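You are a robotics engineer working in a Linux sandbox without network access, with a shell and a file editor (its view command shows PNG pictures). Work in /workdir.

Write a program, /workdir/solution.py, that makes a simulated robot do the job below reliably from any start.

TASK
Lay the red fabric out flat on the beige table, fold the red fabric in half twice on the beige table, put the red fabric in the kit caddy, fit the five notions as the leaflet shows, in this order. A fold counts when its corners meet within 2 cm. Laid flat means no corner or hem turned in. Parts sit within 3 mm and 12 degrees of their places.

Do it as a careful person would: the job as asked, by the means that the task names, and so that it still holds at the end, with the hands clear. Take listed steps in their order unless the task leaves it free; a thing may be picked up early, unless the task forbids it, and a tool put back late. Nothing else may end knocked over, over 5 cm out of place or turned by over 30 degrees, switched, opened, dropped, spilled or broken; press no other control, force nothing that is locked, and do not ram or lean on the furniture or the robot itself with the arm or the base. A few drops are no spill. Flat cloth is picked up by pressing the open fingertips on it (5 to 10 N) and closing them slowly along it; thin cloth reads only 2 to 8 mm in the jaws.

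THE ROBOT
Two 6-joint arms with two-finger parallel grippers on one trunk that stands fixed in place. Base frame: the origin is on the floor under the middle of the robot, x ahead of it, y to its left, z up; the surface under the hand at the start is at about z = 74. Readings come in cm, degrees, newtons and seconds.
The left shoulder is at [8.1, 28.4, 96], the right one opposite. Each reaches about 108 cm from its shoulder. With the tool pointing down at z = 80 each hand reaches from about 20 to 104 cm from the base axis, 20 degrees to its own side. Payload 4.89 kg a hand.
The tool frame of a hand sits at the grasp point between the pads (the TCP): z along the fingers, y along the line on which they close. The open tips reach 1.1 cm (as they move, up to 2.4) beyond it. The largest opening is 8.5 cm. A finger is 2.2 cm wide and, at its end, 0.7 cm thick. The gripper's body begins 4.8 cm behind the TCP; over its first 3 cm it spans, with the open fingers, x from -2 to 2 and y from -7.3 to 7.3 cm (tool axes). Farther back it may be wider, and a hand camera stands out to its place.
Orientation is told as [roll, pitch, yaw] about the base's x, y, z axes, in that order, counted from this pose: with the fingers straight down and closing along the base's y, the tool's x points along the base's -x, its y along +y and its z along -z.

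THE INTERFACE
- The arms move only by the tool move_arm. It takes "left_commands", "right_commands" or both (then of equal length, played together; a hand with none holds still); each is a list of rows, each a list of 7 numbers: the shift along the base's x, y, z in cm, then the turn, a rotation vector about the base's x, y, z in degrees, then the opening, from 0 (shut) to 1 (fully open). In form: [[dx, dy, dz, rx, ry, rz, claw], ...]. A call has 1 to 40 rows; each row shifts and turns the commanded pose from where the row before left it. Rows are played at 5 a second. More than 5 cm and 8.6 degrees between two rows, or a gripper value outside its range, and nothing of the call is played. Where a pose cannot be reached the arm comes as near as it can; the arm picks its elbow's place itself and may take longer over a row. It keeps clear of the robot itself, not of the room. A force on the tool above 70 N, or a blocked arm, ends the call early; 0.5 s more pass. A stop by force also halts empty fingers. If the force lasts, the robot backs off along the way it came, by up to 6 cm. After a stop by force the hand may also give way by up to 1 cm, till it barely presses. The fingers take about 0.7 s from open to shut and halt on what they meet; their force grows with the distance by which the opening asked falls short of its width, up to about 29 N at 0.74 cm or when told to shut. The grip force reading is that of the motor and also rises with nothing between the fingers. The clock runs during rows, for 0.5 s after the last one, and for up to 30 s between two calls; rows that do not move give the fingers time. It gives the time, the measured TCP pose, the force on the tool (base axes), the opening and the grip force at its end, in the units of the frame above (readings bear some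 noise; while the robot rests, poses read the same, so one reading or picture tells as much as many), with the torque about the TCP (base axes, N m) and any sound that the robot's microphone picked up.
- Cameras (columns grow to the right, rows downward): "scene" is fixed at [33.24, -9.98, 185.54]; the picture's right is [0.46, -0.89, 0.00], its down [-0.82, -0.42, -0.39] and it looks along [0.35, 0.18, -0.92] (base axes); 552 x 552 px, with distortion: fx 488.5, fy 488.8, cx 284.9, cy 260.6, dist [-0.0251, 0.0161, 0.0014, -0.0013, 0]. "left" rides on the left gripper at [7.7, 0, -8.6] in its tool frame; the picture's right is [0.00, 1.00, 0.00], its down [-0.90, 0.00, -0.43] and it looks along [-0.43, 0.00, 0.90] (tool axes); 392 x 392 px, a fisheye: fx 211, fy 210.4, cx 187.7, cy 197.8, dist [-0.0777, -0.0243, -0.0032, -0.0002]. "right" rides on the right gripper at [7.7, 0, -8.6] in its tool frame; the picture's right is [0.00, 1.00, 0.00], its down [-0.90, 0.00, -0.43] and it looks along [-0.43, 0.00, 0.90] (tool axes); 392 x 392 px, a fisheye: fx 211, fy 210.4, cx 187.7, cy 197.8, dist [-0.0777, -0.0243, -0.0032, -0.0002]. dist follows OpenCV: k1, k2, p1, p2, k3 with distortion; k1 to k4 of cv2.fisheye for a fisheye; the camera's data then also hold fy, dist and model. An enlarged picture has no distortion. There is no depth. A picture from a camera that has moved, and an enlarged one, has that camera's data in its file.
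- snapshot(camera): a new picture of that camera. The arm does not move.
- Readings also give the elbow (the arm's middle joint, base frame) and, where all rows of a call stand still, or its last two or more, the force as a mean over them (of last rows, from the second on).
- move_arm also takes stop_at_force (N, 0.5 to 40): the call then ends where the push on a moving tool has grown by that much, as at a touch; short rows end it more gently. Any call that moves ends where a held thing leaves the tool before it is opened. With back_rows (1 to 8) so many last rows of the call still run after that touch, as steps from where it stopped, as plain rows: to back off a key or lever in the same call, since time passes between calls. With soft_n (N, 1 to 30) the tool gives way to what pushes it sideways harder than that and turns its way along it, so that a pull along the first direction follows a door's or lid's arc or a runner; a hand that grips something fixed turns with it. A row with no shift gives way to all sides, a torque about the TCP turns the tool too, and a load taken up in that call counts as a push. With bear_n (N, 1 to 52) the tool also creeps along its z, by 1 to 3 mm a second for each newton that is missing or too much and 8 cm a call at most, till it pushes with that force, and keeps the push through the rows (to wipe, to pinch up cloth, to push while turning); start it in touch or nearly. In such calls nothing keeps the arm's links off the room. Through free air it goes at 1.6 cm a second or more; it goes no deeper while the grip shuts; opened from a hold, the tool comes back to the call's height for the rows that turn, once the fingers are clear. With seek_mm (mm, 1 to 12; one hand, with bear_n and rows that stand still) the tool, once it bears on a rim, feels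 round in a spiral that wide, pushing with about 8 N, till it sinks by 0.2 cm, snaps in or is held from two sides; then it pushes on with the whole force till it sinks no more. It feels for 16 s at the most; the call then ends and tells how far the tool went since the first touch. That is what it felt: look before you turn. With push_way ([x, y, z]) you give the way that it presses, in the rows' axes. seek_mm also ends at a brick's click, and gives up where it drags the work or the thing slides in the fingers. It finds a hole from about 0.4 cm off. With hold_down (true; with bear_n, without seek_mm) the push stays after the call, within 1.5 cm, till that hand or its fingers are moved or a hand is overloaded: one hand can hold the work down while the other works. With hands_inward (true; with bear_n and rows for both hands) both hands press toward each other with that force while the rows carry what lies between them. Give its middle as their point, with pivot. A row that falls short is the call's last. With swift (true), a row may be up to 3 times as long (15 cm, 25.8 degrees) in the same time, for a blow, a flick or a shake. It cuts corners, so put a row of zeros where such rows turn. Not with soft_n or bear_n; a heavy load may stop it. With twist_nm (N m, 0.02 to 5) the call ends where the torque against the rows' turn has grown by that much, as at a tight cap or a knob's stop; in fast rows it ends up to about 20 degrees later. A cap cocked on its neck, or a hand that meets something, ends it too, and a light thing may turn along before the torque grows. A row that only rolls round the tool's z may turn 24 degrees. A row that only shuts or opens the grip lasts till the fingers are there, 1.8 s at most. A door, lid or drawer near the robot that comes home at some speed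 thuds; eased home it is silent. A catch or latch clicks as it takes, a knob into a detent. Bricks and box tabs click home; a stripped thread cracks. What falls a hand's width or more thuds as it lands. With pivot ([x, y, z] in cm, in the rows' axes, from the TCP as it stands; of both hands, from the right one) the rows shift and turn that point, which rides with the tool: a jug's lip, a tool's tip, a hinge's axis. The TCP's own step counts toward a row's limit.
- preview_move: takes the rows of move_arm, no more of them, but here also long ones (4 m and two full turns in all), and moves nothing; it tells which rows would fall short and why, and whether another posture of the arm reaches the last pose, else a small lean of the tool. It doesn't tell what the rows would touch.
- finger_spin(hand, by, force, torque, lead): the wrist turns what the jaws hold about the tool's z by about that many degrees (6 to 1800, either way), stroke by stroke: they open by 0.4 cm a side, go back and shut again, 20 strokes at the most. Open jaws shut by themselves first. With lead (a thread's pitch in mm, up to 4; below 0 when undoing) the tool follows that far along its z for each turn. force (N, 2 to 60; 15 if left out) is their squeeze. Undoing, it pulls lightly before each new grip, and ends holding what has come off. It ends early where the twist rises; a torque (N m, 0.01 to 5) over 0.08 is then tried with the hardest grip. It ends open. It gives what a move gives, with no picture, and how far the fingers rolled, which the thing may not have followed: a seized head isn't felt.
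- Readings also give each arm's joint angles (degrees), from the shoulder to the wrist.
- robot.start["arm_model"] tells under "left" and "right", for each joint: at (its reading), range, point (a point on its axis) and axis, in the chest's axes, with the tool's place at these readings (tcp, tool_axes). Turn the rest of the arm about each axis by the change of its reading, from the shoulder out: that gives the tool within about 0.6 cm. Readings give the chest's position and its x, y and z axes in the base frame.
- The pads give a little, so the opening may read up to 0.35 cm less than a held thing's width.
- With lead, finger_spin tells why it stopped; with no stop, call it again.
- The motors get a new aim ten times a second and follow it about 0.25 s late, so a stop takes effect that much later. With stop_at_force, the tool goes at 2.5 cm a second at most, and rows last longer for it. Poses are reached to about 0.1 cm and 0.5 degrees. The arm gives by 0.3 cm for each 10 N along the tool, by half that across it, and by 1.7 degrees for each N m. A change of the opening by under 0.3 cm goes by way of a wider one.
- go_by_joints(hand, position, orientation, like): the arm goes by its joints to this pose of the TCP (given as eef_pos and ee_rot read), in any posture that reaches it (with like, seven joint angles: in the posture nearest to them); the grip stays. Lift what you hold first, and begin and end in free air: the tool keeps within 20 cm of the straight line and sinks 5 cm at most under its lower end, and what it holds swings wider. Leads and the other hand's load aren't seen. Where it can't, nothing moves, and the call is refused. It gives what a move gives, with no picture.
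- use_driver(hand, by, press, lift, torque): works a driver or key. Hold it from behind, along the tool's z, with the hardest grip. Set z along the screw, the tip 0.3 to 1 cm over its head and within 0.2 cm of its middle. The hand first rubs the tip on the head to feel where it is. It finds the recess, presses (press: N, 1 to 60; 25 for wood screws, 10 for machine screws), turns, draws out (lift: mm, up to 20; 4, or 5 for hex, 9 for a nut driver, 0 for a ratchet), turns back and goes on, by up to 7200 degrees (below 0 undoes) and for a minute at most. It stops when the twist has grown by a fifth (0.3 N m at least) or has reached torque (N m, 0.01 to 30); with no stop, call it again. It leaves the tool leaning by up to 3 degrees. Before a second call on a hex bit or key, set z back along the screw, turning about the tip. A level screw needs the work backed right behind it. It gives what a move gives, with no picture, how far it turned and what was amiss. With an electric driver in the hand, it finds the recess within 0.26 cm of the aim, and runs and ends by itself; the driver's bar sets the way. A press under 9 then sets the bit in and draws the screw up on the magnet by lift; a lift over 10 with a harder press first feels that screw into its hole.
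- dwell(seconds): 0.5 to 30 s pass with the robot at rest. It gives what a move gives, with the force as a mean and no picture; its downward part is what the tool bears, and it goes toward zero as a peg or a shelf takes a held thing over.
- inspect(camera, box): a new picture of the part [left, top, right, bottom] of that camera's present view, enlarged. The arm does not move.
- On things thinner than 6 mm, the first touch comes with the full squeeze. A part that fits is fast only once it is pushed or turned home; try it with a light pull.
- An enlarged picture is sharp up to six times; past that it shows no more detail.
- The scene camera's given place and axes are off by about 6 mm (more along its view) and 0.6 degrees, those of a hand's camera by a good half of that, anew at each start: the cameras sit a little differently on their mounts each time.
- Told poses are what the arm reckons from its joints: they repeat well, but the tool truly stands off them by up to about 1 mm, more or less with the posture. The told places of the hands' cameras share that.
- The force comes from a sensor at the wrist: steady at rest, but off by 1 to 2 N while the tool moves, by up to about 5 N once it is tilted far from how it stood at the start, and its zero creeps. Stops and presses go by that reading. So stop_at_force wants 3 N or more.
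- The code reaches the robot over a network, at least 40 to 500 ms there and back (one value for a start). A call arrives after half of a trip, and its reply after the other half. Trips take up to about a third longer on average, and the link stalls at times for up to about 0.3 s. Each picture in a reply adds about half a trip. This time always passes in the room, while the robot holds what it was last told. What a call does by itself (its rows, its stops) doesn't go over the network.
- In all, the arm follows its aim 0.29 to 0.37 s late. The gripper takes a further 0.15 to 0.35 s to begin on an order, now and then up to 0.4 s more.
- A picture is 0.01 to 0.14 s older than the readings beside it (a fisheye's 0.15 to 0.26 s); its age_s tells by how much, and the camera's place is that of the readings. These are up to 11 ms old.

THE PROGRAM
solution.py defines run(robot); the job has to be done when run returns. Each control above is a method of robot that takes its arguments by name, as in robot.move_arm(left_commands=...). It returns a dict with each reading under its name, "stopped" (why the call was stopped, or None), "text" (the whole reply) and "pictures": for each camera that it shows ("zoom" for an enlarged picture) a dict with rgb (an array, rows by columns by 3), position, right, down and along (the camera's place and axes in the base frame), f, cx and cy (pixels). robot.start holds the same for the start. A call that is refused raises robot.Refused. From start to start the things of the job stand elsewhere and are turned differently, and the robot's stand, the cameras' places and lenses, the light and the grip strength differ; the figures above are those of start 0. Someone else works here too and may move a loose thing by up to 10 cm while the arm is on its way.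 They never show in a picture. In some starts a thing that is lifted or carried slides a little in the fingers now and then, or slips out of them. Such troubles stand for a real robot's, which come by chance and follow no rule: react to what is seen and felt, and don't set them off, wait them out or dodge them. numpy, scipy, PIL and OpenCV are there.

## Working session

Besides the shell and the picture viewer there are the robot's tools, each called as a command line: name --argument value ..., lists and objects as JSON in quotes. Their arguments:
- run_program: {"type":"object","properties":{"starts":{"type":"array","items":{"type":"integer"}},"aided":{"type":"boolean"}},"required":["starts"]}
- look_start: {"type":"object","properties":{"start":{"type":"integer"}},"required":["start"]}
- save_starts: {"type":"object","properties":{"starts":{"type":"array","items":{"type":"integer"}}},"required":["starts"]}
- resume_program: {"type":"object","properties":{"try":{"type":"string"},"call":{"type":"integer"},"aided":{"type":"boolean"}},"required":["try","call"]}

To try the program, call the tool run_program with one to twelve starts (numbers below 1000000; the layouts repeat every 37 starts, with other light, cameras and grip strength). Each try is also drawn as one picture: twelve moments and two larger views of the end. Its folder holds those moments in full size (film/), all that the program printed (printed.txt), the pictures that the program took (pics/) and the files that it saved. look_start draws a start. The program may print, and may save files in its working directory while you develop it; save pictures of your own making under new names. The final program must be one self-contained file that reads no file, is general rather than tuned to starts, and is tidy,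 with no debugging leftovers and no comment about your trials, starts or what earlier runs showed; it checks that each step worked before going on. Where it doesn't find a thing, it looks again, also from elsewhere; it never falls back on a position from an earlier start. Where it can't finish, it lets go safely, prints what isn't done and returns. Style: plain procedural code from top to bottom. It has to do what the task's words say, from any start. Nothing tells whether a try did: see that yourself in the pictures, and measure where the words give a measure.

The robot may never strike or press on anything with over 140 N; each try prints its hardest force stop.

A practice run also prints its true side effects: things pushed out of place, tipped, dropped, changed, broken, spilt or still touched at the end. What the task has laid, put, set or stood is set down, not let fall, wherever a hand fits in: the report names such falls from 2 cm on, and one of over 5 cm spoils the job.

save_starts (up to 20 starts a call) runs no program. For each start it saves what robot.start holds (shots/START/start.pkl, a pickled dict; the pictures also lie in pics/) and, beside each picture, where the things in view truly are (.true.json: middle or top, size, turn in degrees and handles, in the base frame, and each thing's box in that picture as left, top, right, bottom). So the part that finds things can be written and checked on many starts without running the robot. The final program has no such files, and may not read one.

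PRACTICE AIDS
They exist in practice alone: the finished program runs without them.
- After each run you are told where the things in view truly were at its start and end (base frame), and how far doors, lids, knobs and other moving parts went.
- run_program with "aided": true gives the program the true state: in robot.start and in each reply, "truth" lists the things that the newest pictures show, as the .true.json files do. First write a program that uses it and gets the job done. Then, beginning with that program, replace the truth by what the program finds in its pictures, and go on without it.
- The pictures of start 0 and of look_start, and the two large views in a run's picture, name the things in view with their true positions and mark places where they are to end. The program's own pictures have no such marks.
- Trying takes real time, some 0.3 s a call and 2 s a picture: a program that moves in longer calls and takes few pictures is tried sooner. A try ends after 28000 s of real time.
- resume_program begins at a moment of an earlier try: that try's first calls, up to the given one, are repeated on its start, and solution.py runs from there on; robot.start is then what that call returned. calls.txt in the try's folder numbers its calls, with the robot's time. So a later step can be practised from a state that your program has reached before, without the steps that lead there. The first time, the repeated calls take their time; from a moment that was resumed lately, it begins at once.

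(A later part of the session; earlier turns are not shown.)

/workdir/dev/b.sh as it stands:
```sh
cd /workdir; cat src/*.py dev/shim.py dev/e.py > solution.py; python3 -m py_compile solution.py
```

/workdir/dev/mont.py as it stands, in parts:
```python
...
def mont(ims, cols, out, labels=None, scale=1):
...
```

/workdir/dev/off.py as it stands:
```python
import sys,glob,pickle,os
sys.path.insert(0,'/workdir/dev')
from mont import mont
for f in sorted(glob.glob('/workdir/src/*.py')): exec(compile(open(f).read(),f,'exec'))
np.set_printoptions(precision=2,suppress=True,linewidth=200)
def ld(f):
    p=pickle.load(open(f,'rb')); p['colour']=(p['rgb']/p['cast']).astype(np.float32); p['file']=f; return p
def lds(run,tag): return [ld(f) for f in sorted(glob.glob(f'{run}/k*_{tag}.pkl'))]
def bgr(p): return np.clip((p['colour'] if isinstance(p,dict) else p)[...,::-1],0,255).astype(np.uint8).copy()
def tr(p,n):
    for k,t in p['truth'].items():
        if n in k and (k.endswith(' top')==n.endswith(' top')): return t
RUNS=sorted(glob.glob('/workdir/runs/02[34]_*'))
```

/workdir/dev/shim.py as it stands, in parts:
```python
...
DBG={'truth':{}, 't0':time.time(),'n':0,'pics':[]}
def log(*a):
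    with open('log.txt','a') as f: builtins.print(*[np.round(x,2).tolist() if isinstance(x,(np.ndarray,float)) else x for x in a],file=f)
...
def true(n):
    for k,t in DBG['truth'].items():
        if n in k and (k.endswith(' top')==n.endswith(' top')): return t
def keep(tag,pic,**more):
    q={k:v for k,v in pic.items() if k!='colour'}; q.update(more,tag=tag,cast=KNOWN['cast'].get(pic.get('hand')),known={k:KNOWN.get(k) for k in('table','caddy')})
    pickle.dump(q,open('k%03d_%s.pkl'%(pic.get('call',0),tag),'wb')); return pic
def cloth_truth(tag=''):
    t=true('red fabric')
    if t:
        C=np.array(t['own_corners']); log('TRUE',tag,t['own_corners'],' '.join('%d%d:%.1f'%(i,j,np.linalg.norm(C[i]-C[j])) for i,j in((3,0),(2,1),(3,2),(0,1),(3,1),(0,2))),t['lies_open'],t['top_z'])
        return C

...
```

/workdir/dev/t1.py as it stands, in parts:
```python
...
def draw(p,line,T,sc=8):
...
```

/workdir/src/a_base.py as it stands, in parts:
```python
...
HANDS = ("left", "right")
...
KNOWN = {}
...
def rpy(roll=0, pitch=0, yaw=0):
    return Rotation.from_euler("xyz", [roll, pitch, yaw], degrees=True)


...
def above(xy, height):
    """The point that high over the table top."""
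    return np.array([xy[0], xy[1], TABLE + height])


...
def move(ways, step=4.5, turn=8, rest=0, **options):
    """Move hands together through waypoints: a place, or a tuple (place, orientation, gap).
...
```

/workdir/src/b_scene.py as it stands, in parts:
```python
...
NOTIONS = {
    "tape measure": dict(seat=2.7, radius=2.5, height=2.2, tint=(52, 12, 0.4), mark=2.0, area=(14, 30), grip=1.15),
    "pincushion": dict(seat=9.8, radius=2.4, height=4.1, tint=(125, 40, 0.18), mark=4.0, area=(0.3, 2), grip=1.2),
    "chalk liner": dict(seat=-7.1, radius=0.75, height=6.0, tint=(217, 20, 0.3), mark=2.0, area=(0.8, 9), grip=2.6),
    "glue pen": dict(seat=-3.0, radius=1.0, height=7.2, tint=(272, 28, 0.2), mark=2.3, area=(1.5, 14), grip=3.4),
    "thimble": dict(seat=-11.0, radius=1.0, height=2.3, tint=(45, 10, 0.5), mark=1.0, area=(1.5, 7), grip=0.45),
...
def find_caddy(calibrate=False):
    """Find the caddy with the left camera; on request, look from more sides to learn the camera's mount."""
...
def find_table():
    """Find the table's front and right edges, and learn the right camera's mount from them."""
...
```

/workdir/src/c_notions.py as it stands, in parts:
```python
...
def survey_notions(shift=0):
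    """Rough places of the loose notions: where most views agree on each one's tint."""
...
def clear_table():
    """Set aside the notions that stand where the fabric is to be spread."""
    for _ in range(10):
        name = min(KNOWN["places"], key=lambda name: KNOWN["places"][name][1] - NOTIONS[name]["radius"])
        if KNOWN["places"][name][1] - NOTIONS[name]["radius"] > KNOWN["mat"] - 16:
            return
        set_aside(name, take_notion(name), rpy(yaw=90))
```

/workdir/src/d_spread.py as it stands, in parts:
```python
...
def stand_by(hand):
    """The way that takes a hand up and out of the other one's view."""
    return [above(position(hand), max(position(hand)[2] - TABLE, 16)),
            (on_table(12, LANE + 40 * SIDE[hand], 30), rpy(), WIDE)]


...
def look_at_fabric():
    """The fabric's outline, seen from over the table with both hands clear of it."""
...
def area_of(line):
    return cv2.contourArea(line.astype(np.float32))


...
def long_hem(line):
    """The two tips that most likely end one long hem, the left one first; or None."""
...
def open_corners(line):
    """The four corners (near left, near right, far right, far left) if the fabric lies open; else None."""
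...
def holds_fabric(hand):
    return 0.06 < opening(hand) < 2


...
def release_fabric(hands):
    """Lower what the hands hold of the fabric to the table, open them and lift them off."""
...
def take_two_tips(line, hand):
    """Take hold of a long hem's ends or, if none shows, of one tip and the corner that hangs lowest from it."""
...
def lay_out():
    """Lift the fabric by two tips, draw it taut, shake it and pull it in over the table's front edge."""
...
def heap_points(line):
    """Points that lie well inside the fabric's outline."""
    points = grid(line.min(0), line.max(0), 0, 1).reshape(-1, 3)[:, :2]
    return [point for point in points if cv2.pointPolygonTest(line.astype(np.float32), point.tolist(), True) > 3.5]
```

View /workdir/v/a.png

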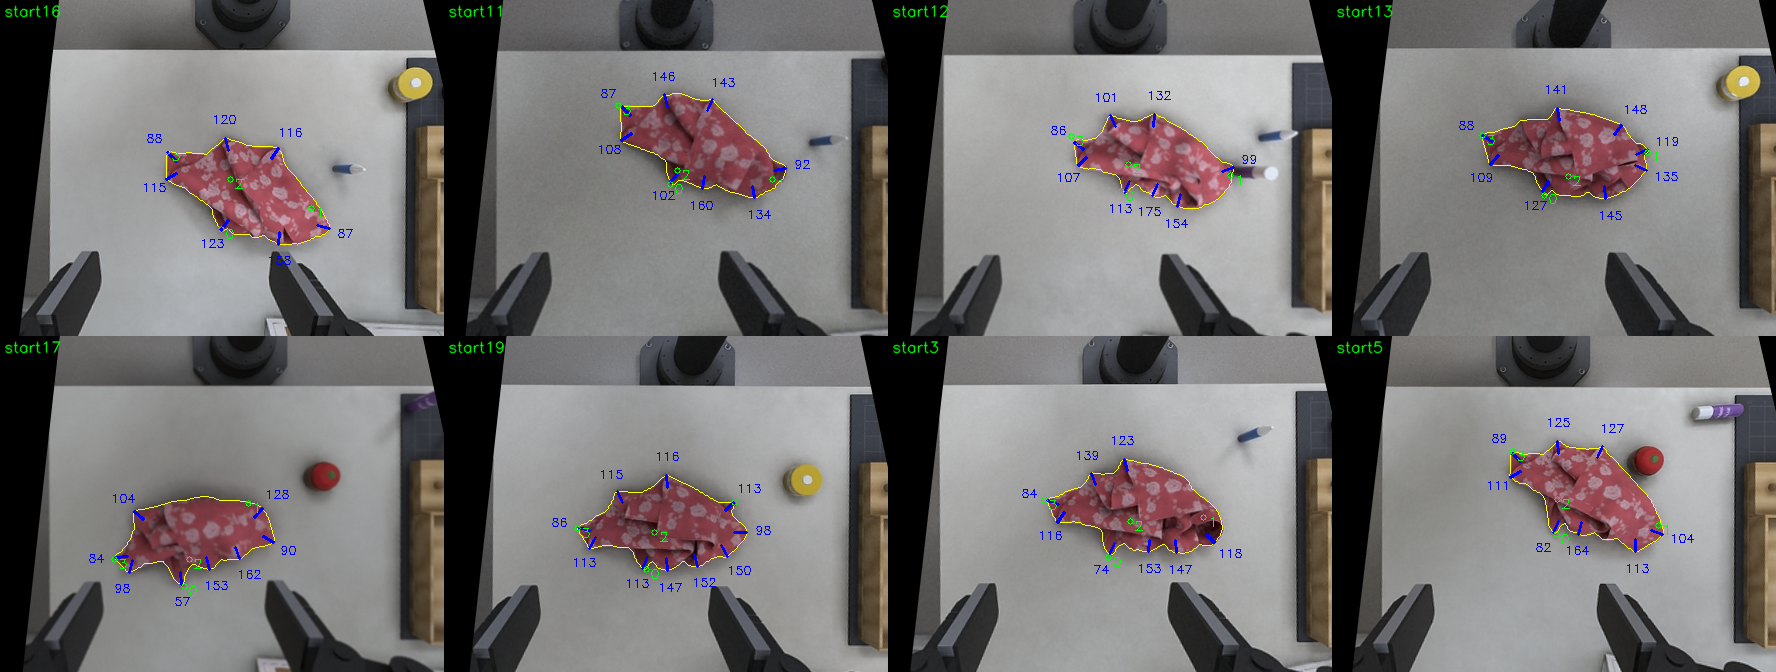

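```bash
cd /workdir && cat >> dev/shim.py <<'EOF'
_fo=fabric_outline
def fabric_outline(picture,*a,**k):
    line=_fo(picture,*a,**k); keep('fab',picture,line=line); cloth_truth('look#%d area %.0f'%(DBG['n'],area_of(line) if line is not None else 0)); return line
def setup():
    find_caddy(True); log('CADDY',KNOWN['caddy']-[*true('kit caddy')['centre'][:2],0],KNOWN['mount']['left']); KNOWN['mat']=KNOWN['caddy'][1]
    move({'left':[(above(KNOWN['caddy'],30),rpy())]})
    find_table(); log('TABLE',KNOWN['table']-true('kit caddy')['centre'][:2],KNOWN['mount']['right'])
    KNOWN['heap']=heap_points(look_at_fabric()); move({'right':stand_by('right')})
    survey_notions(); log('SURVEY',*[KNOWN['places'].get(n,np.zeros(2))-true(n)['centre'][:2] for n in NOTIONS])
    clear_table(); KNOWN['heap']=[]
    log('STATE',repr({k:({a:np.round(b,3).tolist() for a,b in KNOWN[k].items()} if isinstance(KNOWN[k],dict) else np.round(KNOWN[k],3).tolist()) for k in('table','caddy','mat','mount','places')}))
def restore(states):
    f=round(KNOWN['lens']['left']['f'],1); S=states[f] if f in states else states
    for k,v in S.items(): KNOWN[k]={a:np.array(b) for a,b in v.items()} if isinstance(v,dict) else np.array(v)
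EOF
cat > dev/e.py <<'EOF'
def experiment(robot):
    log('LENS',KNOWN['lens']['left']['f'])
    setup()
    for k in range(4):
        line=look_at_fabric()
        if open_corners(line) is not None: log('OPEN',k); return
        log('ROUND',k,long_hem(line) is not None)
        if take_two_tips(line,HANDS[(k+1)%2]): lay_out()
        else: log('MISSED')
        hs=[h for h in HANDS if holds_fabric(h)]
        if hs: release_fabric(hs)
    look_at_fabric()
EOF
bash dev/b.sh
```

```text
(no output)
```

run_program --starts '[12,16]' --aided true

```text
start 12: the program ran to its end; ended at 481 s after 191 calls; force stops 0; side effects: none; picture: runs/026_start12/film.png
truly, at the start (base frame, cm): red fabric middle [67.4, -7.9, 76.3], its own corners [[72.6, -13.9, 75.8], [69.8, 4.3, 74.2], [68.0, -12.8, 79.3], [63.4, -22.3, 74.1]], 19% lying open; beige table top [91.5, 27.0, 74.0], turned 90.0 degrees; kit caddy top [80.3, 30.0, 75.1], turned -90.0 degrees; fabric glue pen middle [68.7, 5.3, 77.6], turned 121.0 degrees; round tape measure middle [54.7, 40.6, 75.4], turned -54.0 degrees; brass thimble middle [52.6, 52.9, 75.1], turned -92.0 degrees; pincushion middle [52.6, 28.5, 76.3], turned 12.0 degrees; chalk liner middle [62.9, 9.9, 77.0], turned 21.0 degrees; black class mat middle [71.0, 30.0, 74.1], turned -90.0 degrees; kit caddy middle [76.2, 30.0, 76.0], turned -90.0 degrees
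truly, at the end (base frame, cm): red fabric middle [72.6, -17.6, 74.2], its own corners [[79.3, -38.9, 74.2], [82.6, 3.7, 75.9], [59.3, 5.2, 74.3], [59.5, -39.9, 75.2]], 84% lying open; beige table top [91.5, 27.0, 74.0], turned 90.0 degrees; kit caddy top [80.3, 30.0, 75.1], turned -90.0 degrees; fabric glue pen middle [57.6, 20.0, 77.9], turned 121.0 degrees; round tape measure middle [54.7, 40.6, 75.4], turned -54.0 degrees; brass thimble middle [52.6, 52.9, 75.1], turned -92.0 degrees; pincushion middle [52.6, 28.5, 76.3], turned 12.0 degrees; chalk liner middle [57.5, 34.0, 77.3], turned 21.0 degrees; black class mat middle [71.0, 30.0, 74.1], turned -90.0 degrees; kit caddy middle [76.2, 30.0, 76.0], turned -90.0 degrees

start 16: the program ran to its end; ended at 276 s after 130 calls; force stops 0; side effects: none; picture: runs/026_start16/film.png
truly, at the start (base frame, cm): red fabric middle [83.6, -15.5, 76.2], its own corners [[88.9, -21.0, 76.0], [85.4, -6.0, 74.6], [80.5, -19.4, 79.1], [75.9, -30.0, 74.1]], 20% lying open; beige table top [101.5, 22.0, 74.0], turned 90.0 degrees; kit caddy top [90.3, 25.0, 75.1], turned -90.0 degrees; fabric glue pen middle [68.6, 48.8, 77.6], turned 111.0 degrees; round tape measure middle [65.0, 9.2, 75.3], turned -61.0 degrees; brass thimble middle [65.1, 40.6, 75.3], turned 125.0 degrees; pincushion middle [65.8, 17.9, 76.3], turned -90.0 degrees; chalk liner middle [78.6, -1.6, 77.0], turned -139.0 degrees; black class mat middle [81.0, 25.0, 74.1], turned -90.0 degrees; kit caddy middle [86.2, 25.0, 76.0], turned -90.0 degrees
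truly, at the end (base frame, cm): red fabric middle [87.5, -26.3, 74.4], its own corners [[69.7, -32.5, 74.1], [96.5, -1.0, 74.3], [72.1, -17.6, 74.1], [90.9, -45.9, 74.1]], 59% lying open; beige table top [101.5, 22.0, 74.0], turned 90.0 degrees; kit caddy top [90.3, 25.0, 75.1], turned -90.0 degrees; fabric glue pen middle [68.6, 48.8, 77.6], turned 111.0 degrees; round tape measure middle [65.5, 30.7, 75.4], turned -60.0 degrees; brass thimble middle [65.1, 40.6, 75.3], turned 125.0 degrees; pincushion middle [65.8, 17.9, 76.3], turned -90.0 degrees; chalk liner middle [67.5, 25.0, 77.3], turned -139.0 degrees; kit caddy middle [86.2, 25.0, 76.0], turned -90.0 degrees; leaflet middle [113.9, 7.1, 87.3], turned -92.0 degrees; black class mat middle [81.0, 25.0, 74.1], turned -90.0 degrees
EXC
```

```bash
cd /workdir; for r in runs/026*; do echo $r; grep -v '^  #' $r/log.txt | cut -c1-250; done
```

```text
runs/026_start12
LENS 211.0
CADDY [-10.39, 0.01, -0.05] [-0.26, -0.33, -0.41, 0.17, 0.04, -0.05]
TABLE [-27.64, -74.79] [-0.45, -0.39, -1.19, -0.33, 0.18, 0.11]
TRUE look#47 area 271 [[72.6, -13.9, 75.8], [69.8, 4.3, 74.2], [68.0, -12.8, 79.3], [63.4, -22.3, 74.1]] 30:12.6 21:17.9 32:11.8 01:18.5 31:27.4 02:5.9 0.19 81.7
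SURVEY [-0.74, 0.01] [-0.04, 0.11] [0.06, -0.09] [0.06, -0.09] [0.16, -0.09]
STATE {'table': [48.562, -44.792], 'caddy': [65.805, 30.012, -0.048], 'mat': 30.012, 'mount': {'left': [-0.264, -0.327, -0.413, 0.166, 0.036, -0.052], 'right': [-0.452, -0.391, -1.195, -0.325, 0.18, 0.109]}, 'places': {'tape measure': [53.962, 40.612
TRUE look#101 area 269 [[72.6, -13.9, 75.8], [69.8, 4.3, 74.2], [68.0, -12.8, 79.3], [63.4, -22.3, 74.1]] 30:12.6 21:17.9 32:11.8 01:18.5 31:27.4 02:5.9 0.19 81.7
ROUND 0 False
TRUE look#112 area 361 [[59.8, -36.1, 74.2], [57.4, -16.8, 74.1], [70.6, -31.1, 74.1], [66.5, -49.4, 94.7]] 30:25.3 21:19.5 32:27.9 01:19.4 31:39.6 02:11.9 0.26 99.1
SPAN 48.13
TRUE look#128 area 806 [[59.3, -28.5, 74.1], [83.0, 5.0, 74.1], [61.8, -12.9, 74.1], [81.6, -42.9, 74.1]] 30:26.5 21:27.7 32:35.9 01:41.0 31:47.9 02:15.8 0.58 77.6
ROUND 1 True
SPAN 52.36
TRUE look#149 area 810 [[58.7, -27.2, 74.1], [84.8, 2.1, 74.1], [61.9, -11.0, 74.1], [79.5, -42.4, 74.0]] 30:25.8 21:26.4 32:36.0 01:39.2 31:44.8 02:16.5 0.58 77.1
ROUND 2 True
SPAN 40.05
TRUE look#170 area 1210 [[55.7, -41.7, 74.1], [60.3, 2.9, 74.9], [81.2, 1.4, 74.7], [81.1, -40.3, 74.0]] 30:25.4 21:21.0 32:41.7 01:44.8 31:48.0 02:50.1 0.88 76.5
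ROUND 3 True
SPAN 44.99
TRUE look#191 area 1136 [[79.3, -38.9, 74.2], [82.6, 3.7, 75.9], [59.3, 5.2, 74.3], [59.5, -39.9, 75.2]] 30:19.9 21:23.4 32:45.1 01:42.8 31:49.3 02:48.4 0.84 76.2
real 618.05
runs/026_start16
LENS 211.0
CADDY [-10.57, -0.01, 0.01] [0.09, 0.09, 0.76, 0.17, 0.17, -0.12]
TABLE [-27.68, -74.95] [0.0, 0.11, -0.37, -0.15, 0.21, -0.15]
TRUE look#47 area 301 [[88.9, -21.0, 76.0], [85.4, -6.0, 74.6], [80.5, -19.4, 79.1], [75.9, -30.0, 74.1]] 30:15.9 21:15.0 32:12.6 01:15.5 31:25.8 02:9.1 0.2 80.6
SURVEY [0.32, 0.59] [-0.08, -0.11] [-0.08, -0.21] [-0.08, 0.19] [0.02, -0.41]
STATE {'table': [58.519, -49.947], 'caddy': [75.63, 24.986, 0.009], 'mat': 24.986, 'mount': {'left': [0.088, 0.092, 0.757, 0.17, 0.174, -0.122], 'right': [0.002, 0.109, -0.371, -0.147, 0.205, -0.153]}, 'places': {'tape measure': [65.56, 31.0], 'pincu
TRUE look#101 area 300 [[88.9, -21.0, 76.0], [85.4, -6.0, 74.6], [80.5, -19.4, 79.1], [75.9, -30.0, 74.1]] 30:15.9 21:15.0 32:12.6 01:15.5 31:25.8 02:9.1 0.2 80.6
ROUND 0 False
TRUE look#112 area 395 [[70.9, -43.8, 74.2], [65.0, -20.7, 74.4], [79.4, -40.0, 74.1], [77.7, -52.9, 94.9]] 30:23.6 21:24.1 32:24.5 01:23.8 31:40.2 02:9.3 0.26 100.2
SPAN 49.72
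TRUE look#128 area 816 [[69.7, -32.5, 74.1], [96.5, -1.0, 74.3], [72.1, -17.6, 74.1], [90.9, -45.9, 74.1]] 30:25.1 21:29.5 32:34.0 01:41.4 31:45.2 02:15.1 0.59 77.1
ROUND 1 True
Traceback (most recent call last):
  File "solution.py", line 881, in run
    begin(Spy(robot)); experiment(KNOWN['robot'])
                       ~~~~~~~~~~^^^^^^^^^^^^^^^^
  File "solution.py", line 905, in experiment
    if take_two_tips(line,HANDS[(k+1)%2]): lay_out()
       ~~~~~~~~~~~~~^^^^^^^^^^^^^^^^^^^^^
  File "solution.py", line 804, in take_two_tips
    return pinch("left", ends[0]) and pinch("right", ends[1])
           ~~~~~^^^^^^^^^^^^^^^^^
  File "solution.py", line 762, in pinch
    touch_down(hand, tip["place"] + 2 * heading(tip["inward"]), wrap(tip["inward"], 180, -90 * SIDE[hand]), gap)
    ~~~~~~~~~~^^^^^^^^^^^^^^^^^^^^^^^^^^^^^^^^^^^^^^^^^^^^^^^^^^^^^^^^^^^^^^^^^^^^^^^^^^^^^^^^^^^^^^^^^^^^^^^^^^
  File "solution.py", line 751, in touch_down
    move({hand: [stand_by(hand)[0], (above(place, 14), turned, gap), above(place, tip_reach(gap) + 0.9)]}, rest=1)
    ~~~~^^^^^^^^^^^^^^^^^^^^^^^^^^^^^^^^^^^^^^^^^^^^^^^^^^^^^^^^^^^^^^^^^^^^^^^^^^^^^^^^^^^^^^^^^^^^^^^^^^^^^^^^^^
  File "solution.py", line 136, in move
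    raise RuntimeError("a pose is out of reach")
RuntimeError: a pose is out of reach

real 296.27
```

```bash
cd /workdir && cat > dev/fab.py <<'EOF'
from t1 import *
# usage: fab.py cols scale skip runglob...
cols,sc,skip=int(sys.argv[1]),float(sys.argv[2]),int(sys.argv[3])
ims=[];lab=[]
for r in sys.argv[4:]:
    for p in lds(r,'fab')[skip:]:
        T=np.array(p['known']['table']); ims.append(draw(p,p['line'],T,sc)); lab.append(r.split('start')[-1]+' #%d'%p['call'])
mont(ims,cols,'v/a.png',lab)
EOF
python3 dev/fab.py 3 8 2 runs/026*; grep -A52 "ROUND 0" runs/026_start12/log.txt | cut -c1-230 | grep -v TRUE
```

```text
ROUND 0 False
  #102 t=163 l2 [60.62, 21.22, 104.03] [0.1, 0.1, 0.0] F[-0.2, 1.0, 0.4] o8.53
  #103 t=167 r12 [64.62, -20.38, 77.14] [0.0, 0.0, 52.5] F[-0.5, 0.0, 0.6] o3.96
  #104 t=169 r7 [64.76, -20.38, 76.49] [0.0, 0.0, 52.5] F[-0.6, -0.3, 2.0] o3.96 stopped in row 5 (right hand): the force on the tool changed by as much as was asked; the commanded pose now lies on the row's line, as far along as 
  #105 t=175 r13 [64.67, -20.34, 76.67] [0.3, -0.1, 52.5] F[-0.5, -0.1, 1.1] o0.22
  #106 t=176 r2 [64.8, -20.47, 79.43] [0.3, -0.1, 52.5] F[-0.2, -0.3, 0.3] o0.22
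  #107 t=181 r18 [63.55, -18.77, 136.0] [-34.6, -15.0, 94.2] F[0.0, -2.0, -1.7] o0.22
  #108 t=185 r14 [63.58, -18.8, 136.01] [-34.7, -15.0, 94.2] F[0.4, -1.6, -1.4] o0.22
  #109 t=190 r24 [63.59, -46.77, 99.97] [-14.3, -6.4, 91.4] F[0.1, -0.7, -0.4] o0.22
  #111 t=194 l8 [67.6, -0.83, 95.96] [0.2, 0.1, 0.0] F[-0.3, 0.9, -0.1] o8.53
  #113 t=198 l14 [57.59, -18.64, 77.14] [-0.3, -0.1, -64.6] F[-0.2, 0.4, -0.3] o4.00
  #114 t=200 l7 [57.58, -18.65, 76.43] [-0.3, -0.1, -64.6] F[-0.3, 0.4, 0.9] o4.00 stopped in row 6 (left hand): the force on the tool changed by as much as was asked; the commanded pose now lies on the row's line, as far along as
  #115 t=205 l13 [57.6, -18.61, 76.59] [-0.2, -0.2, -64.7] F[0.0, 0.0, 0.1] o0.14
  #116 t=207 l2 [57.59, -18.61, 79.41] [-0.2, -0.2, -64.7] F[-0.2, -0.2, -0.2] o0.14
  #117 t=209 l5 [57.56, -18.67, 98.0] [-0.2, -0.2, -64.7] F[-0.3, 0.9, -0.3] o0.14 r5 [63.6, -46.78, 98.0] [-14.3, -6.3, 91.3] F[-0.1, -1.1, -0.4] o0.22
  #118 t=212 l11 [58.56, -2.58, 112.0] [6.9, -18.5, -110.9] F[0.6, -2.1, -0.7] o0.14 r11 [58.49, -34.96, 112.08] [-7.0, -18.8, 111.0] F[-0.9, -1.7, -0.1] o0.22
  #119 t=217 l28 [58.53, 5.3, 112.02] [7.1, -18.8, -111.4] F[0.9, -4.0, 0.0] o0.14 r28 [58.57, -42.83, 111.96] [-7.1, -18.9, 111.4] F[-0.7, 1.1, 0.7] o0.22 stopped in row 23 (left hand): the force on the tool changed by as much as
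  #120 t=219 l1 [58.59, 4.51, 112.0] [7.1, -18.7, -111.3] F[0.4, -2.5, -0.3] o0.14 r1 [58.53, -42.11, 112.04] [-7.1, -18.9, 111.4] F[-0.1, 0.0, 0.3] o0.22
  #121 t=222 l14 [58.54, 4.52, 112.0] [7.1, -18.8, -111.2] F[0.7, -2.5, -0.3] o0.14 r14 [58.5, -42.1, 112.05] [-7.0, -18.7, 111.0] F[-0.3, -0.2, 0.4] o0.22
SPAN 48.13
  #122 t=231 l31 [82.52, 4.54, 77.23] [7.1, -18.8, -111.2] F[0.5, -2.6, 0.2] o0.14 r31 [82.5, -42.15, 77.32] [-7.3, -18.8, 111.5] F[-1.3, 0.3, 0.8] o0.22
  #123 t=234 l6 [82.52, 4.53, 77.23] [7.1, -18.8, -111.2] F[1.0, -1.5, 0.0] o3.96 r6 [82.5, -42.07, 77.22] [-7.3, -18.8, 111.5] F[-0.6, -1.4, 0.7] o4.00
  #124 t=237 l8 [80.54, 6.52, 89.22] [7.1, -18.8, -111.2] F[0.5, -1.4, -0.2] o3.96 r8 [80.47, -44.07, 89.2] [-7.3, -18.8, 111.5] F[-1.1, -1.7, 0.6] o4.00
  #125 t=242 l18 [60.52, 21.13, 104.0] [-0.1, 0.2, 0.1] F[0.0, -0.1, -0.3] o8.53 r18 [80.54, -44.07, 89.96] [-7.3, -18.8, 111.5] F[-0.5, -1.0, 0.4] o4.00
  #127 t=247 r19 [70.52, -20.82, 104.08] [0.1, 0.2, -0.2] F[-0.2, -0.3, 0.3] o8.53
ROUND 1 True
  #129 t=251 r10 [60.48, -58.81, 104.02] [0.1, 0.1, -0.2] F[-0.4, 0.4, 0.1] o8.53
  #130 t=256 l22 [83.31, 3.79, 77.06] [0.2, 0.0, -128.9] F[0.3, 0.0, 0.0] o4.03
  #131 t=258 l7 [83.33, 3.79, 76.28] [0.1, 0.0, -128.9] F[-0.3, -0.3, 1.4] o4.03 stopped in row 7 (left hand): the force on the tool changed by as much as was asked; the commanded pose now lies on the row's line, as far along as t
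  #132 t=273 l13 [83.28, 3.78, 76.44] [0.0, 0.0, -128.9] F[0.2, 0.1, 0.1] o0.22
  #133 t=274 l2 [83.34, 3.79, 79.28] [0.0, 0.0, -128.9] F[-0.2, 0.4, -0.1] o0.22
  #134 t=280 r23 [85.3, -39.13, 77.09] [-0.1, 0.1, 141.4] F[-0.3, 0.0, 0.7] o4.03
  #135 t=282 r7 [85.33, -39.12, 76.41] [0.0, 0.1, 141.4] F[0.0, -0.4, 1.6] o4.03 stopped in row 6 (right hand): the force on the tool changed by as much as was asked; the commanded pose now lies on the row's line, as far along as 
  #136 t=293 r13 [85.33, -39.13, 76.56] [0.2, -0.1, 141.4] F[0.0, 0.1, 0.3] o0.14
  #137 t=295 r2 [85.36, -39.03, 79.38] [0.2, -0.1, 141.4] F[-0.3, -0.2, 0.1] o0.14
  #138 t=297 l5 [83.39, 3.83, 97.93] [8.6, 1.7, -128.7] F[1.0, -0.3, 0.1] o0.22 r5 [85.35, -39.08, 97.98] [0.2, -0.1, 141.4] F[-0.5, 0.1, 0.0] o0.14
  #139 t=300 l9 [58.48, 1.17, 112.03] [7.4, -18.6, -111.4] F[0.7, -1.6, -0.6] o0.22 r9 [58.52, -38.7, 111.97] [-7.3, -18.6, 111.3] F[-0.1, -1.3, 0.4] o0.14
  #140 t=304 l18 [58.52, 7.4, 112.04] [6.9, -18.8, -110.8] F[0.7, -3.5, -0.7] o0.22 r18 [58.53, -44.96, 111.98] [-7.3, -18.6, 111.3] F[-0.5, 1.2, 0.1] o0.14 stopped in row 18 (left hand): the force on the tool changed by as much a
  #141 t=305 l1 [58.53, 6.61, 112.02] [6.9, -18.7, -111.3] F[1.0, -2.7, -1.0] o0.22 r1 [58.57, -44.18, 111.96] [-6.8, -18.8, 111.2] F[-0.6, -0.5, 0.5] o0.14
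  #142 t=309 l14 [58.55, 6.59, 111.99] [7.1, -18.6, -111.3] F[0.9, -2.3, -0.3] o0.22 r14 [58.62, -44.14, 111.99] [-6.8, -18.8, 111.2] F[-0.7, 0.0, 0.6] o0.14
SPAN 52.36
  #143 t=316 l31 [82.51, 6.68, 77.25] [7.0, -18.6, -111.3] F[0.2, -3.0, 0.1] o0.22 r31 [82.42, -44.2, 77.31] [-7.3, -18.9, 111.3] F[-0.7, -0.7, 0.7] o0.14
  #144 t=320 l6 [82.5, 6.66, 77.2] [7.1, -18.6, -111.3] F[0.5, -1.8, -0.3] o4.00 r6 [82.41, -44.2, 77.2] [-7.4, -18.9, 111.3] F[-0.3, -1.4, 0.9] o4.03
  #145 t=322 l8 [80.47, 8.69, 89.24] [7.1, -18.5, -111.3] F[0.4, -1.9, -0.6] o4.00 r8 [80.44, -46.2, 89.15] [-7.4, -18.9, 111.3] F[-0.3, -1.2, 0.5] o4.03
  #146 t=327 l18 [60.68, 21.22, 103.97] [0.0, -0.3, -0.1] F[0.1, 0.2, -0.6] o8.53 r18 [80.47, -46.21, 90.0] [-7.4, -18.9, 111.3] F[-0.6, -1.5, 0.5] o4.03
  #148 t=332 r19 [70.59, -20.76, 103.94] [0.1, 0.0, -0.4] F[0.1, -0.5, 0.3] o8.50
ROUND 2 True
  #150 t=336 r10 [60.57, -58.86, 104.05] [0.0, 0.3, 0.2] F[0.3, -0.3, 0.4] o8.50
  #151 t=340 l14 [64.06, -11.19, 77.1] [0.0, -0.1, -8.8] F[0.1, -0.4, -0.4] o4.00
  #152 t=341 l7 [64.06, -11.2, 76.4] [0.0, -0.1, -8.8] F[0.1, -0.3, 1.3] o4.00 stopped in row 6 (left hand): the force on the tool changed by as much as was asked; the commanded pose now lies on the row's line, as far along as th
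```

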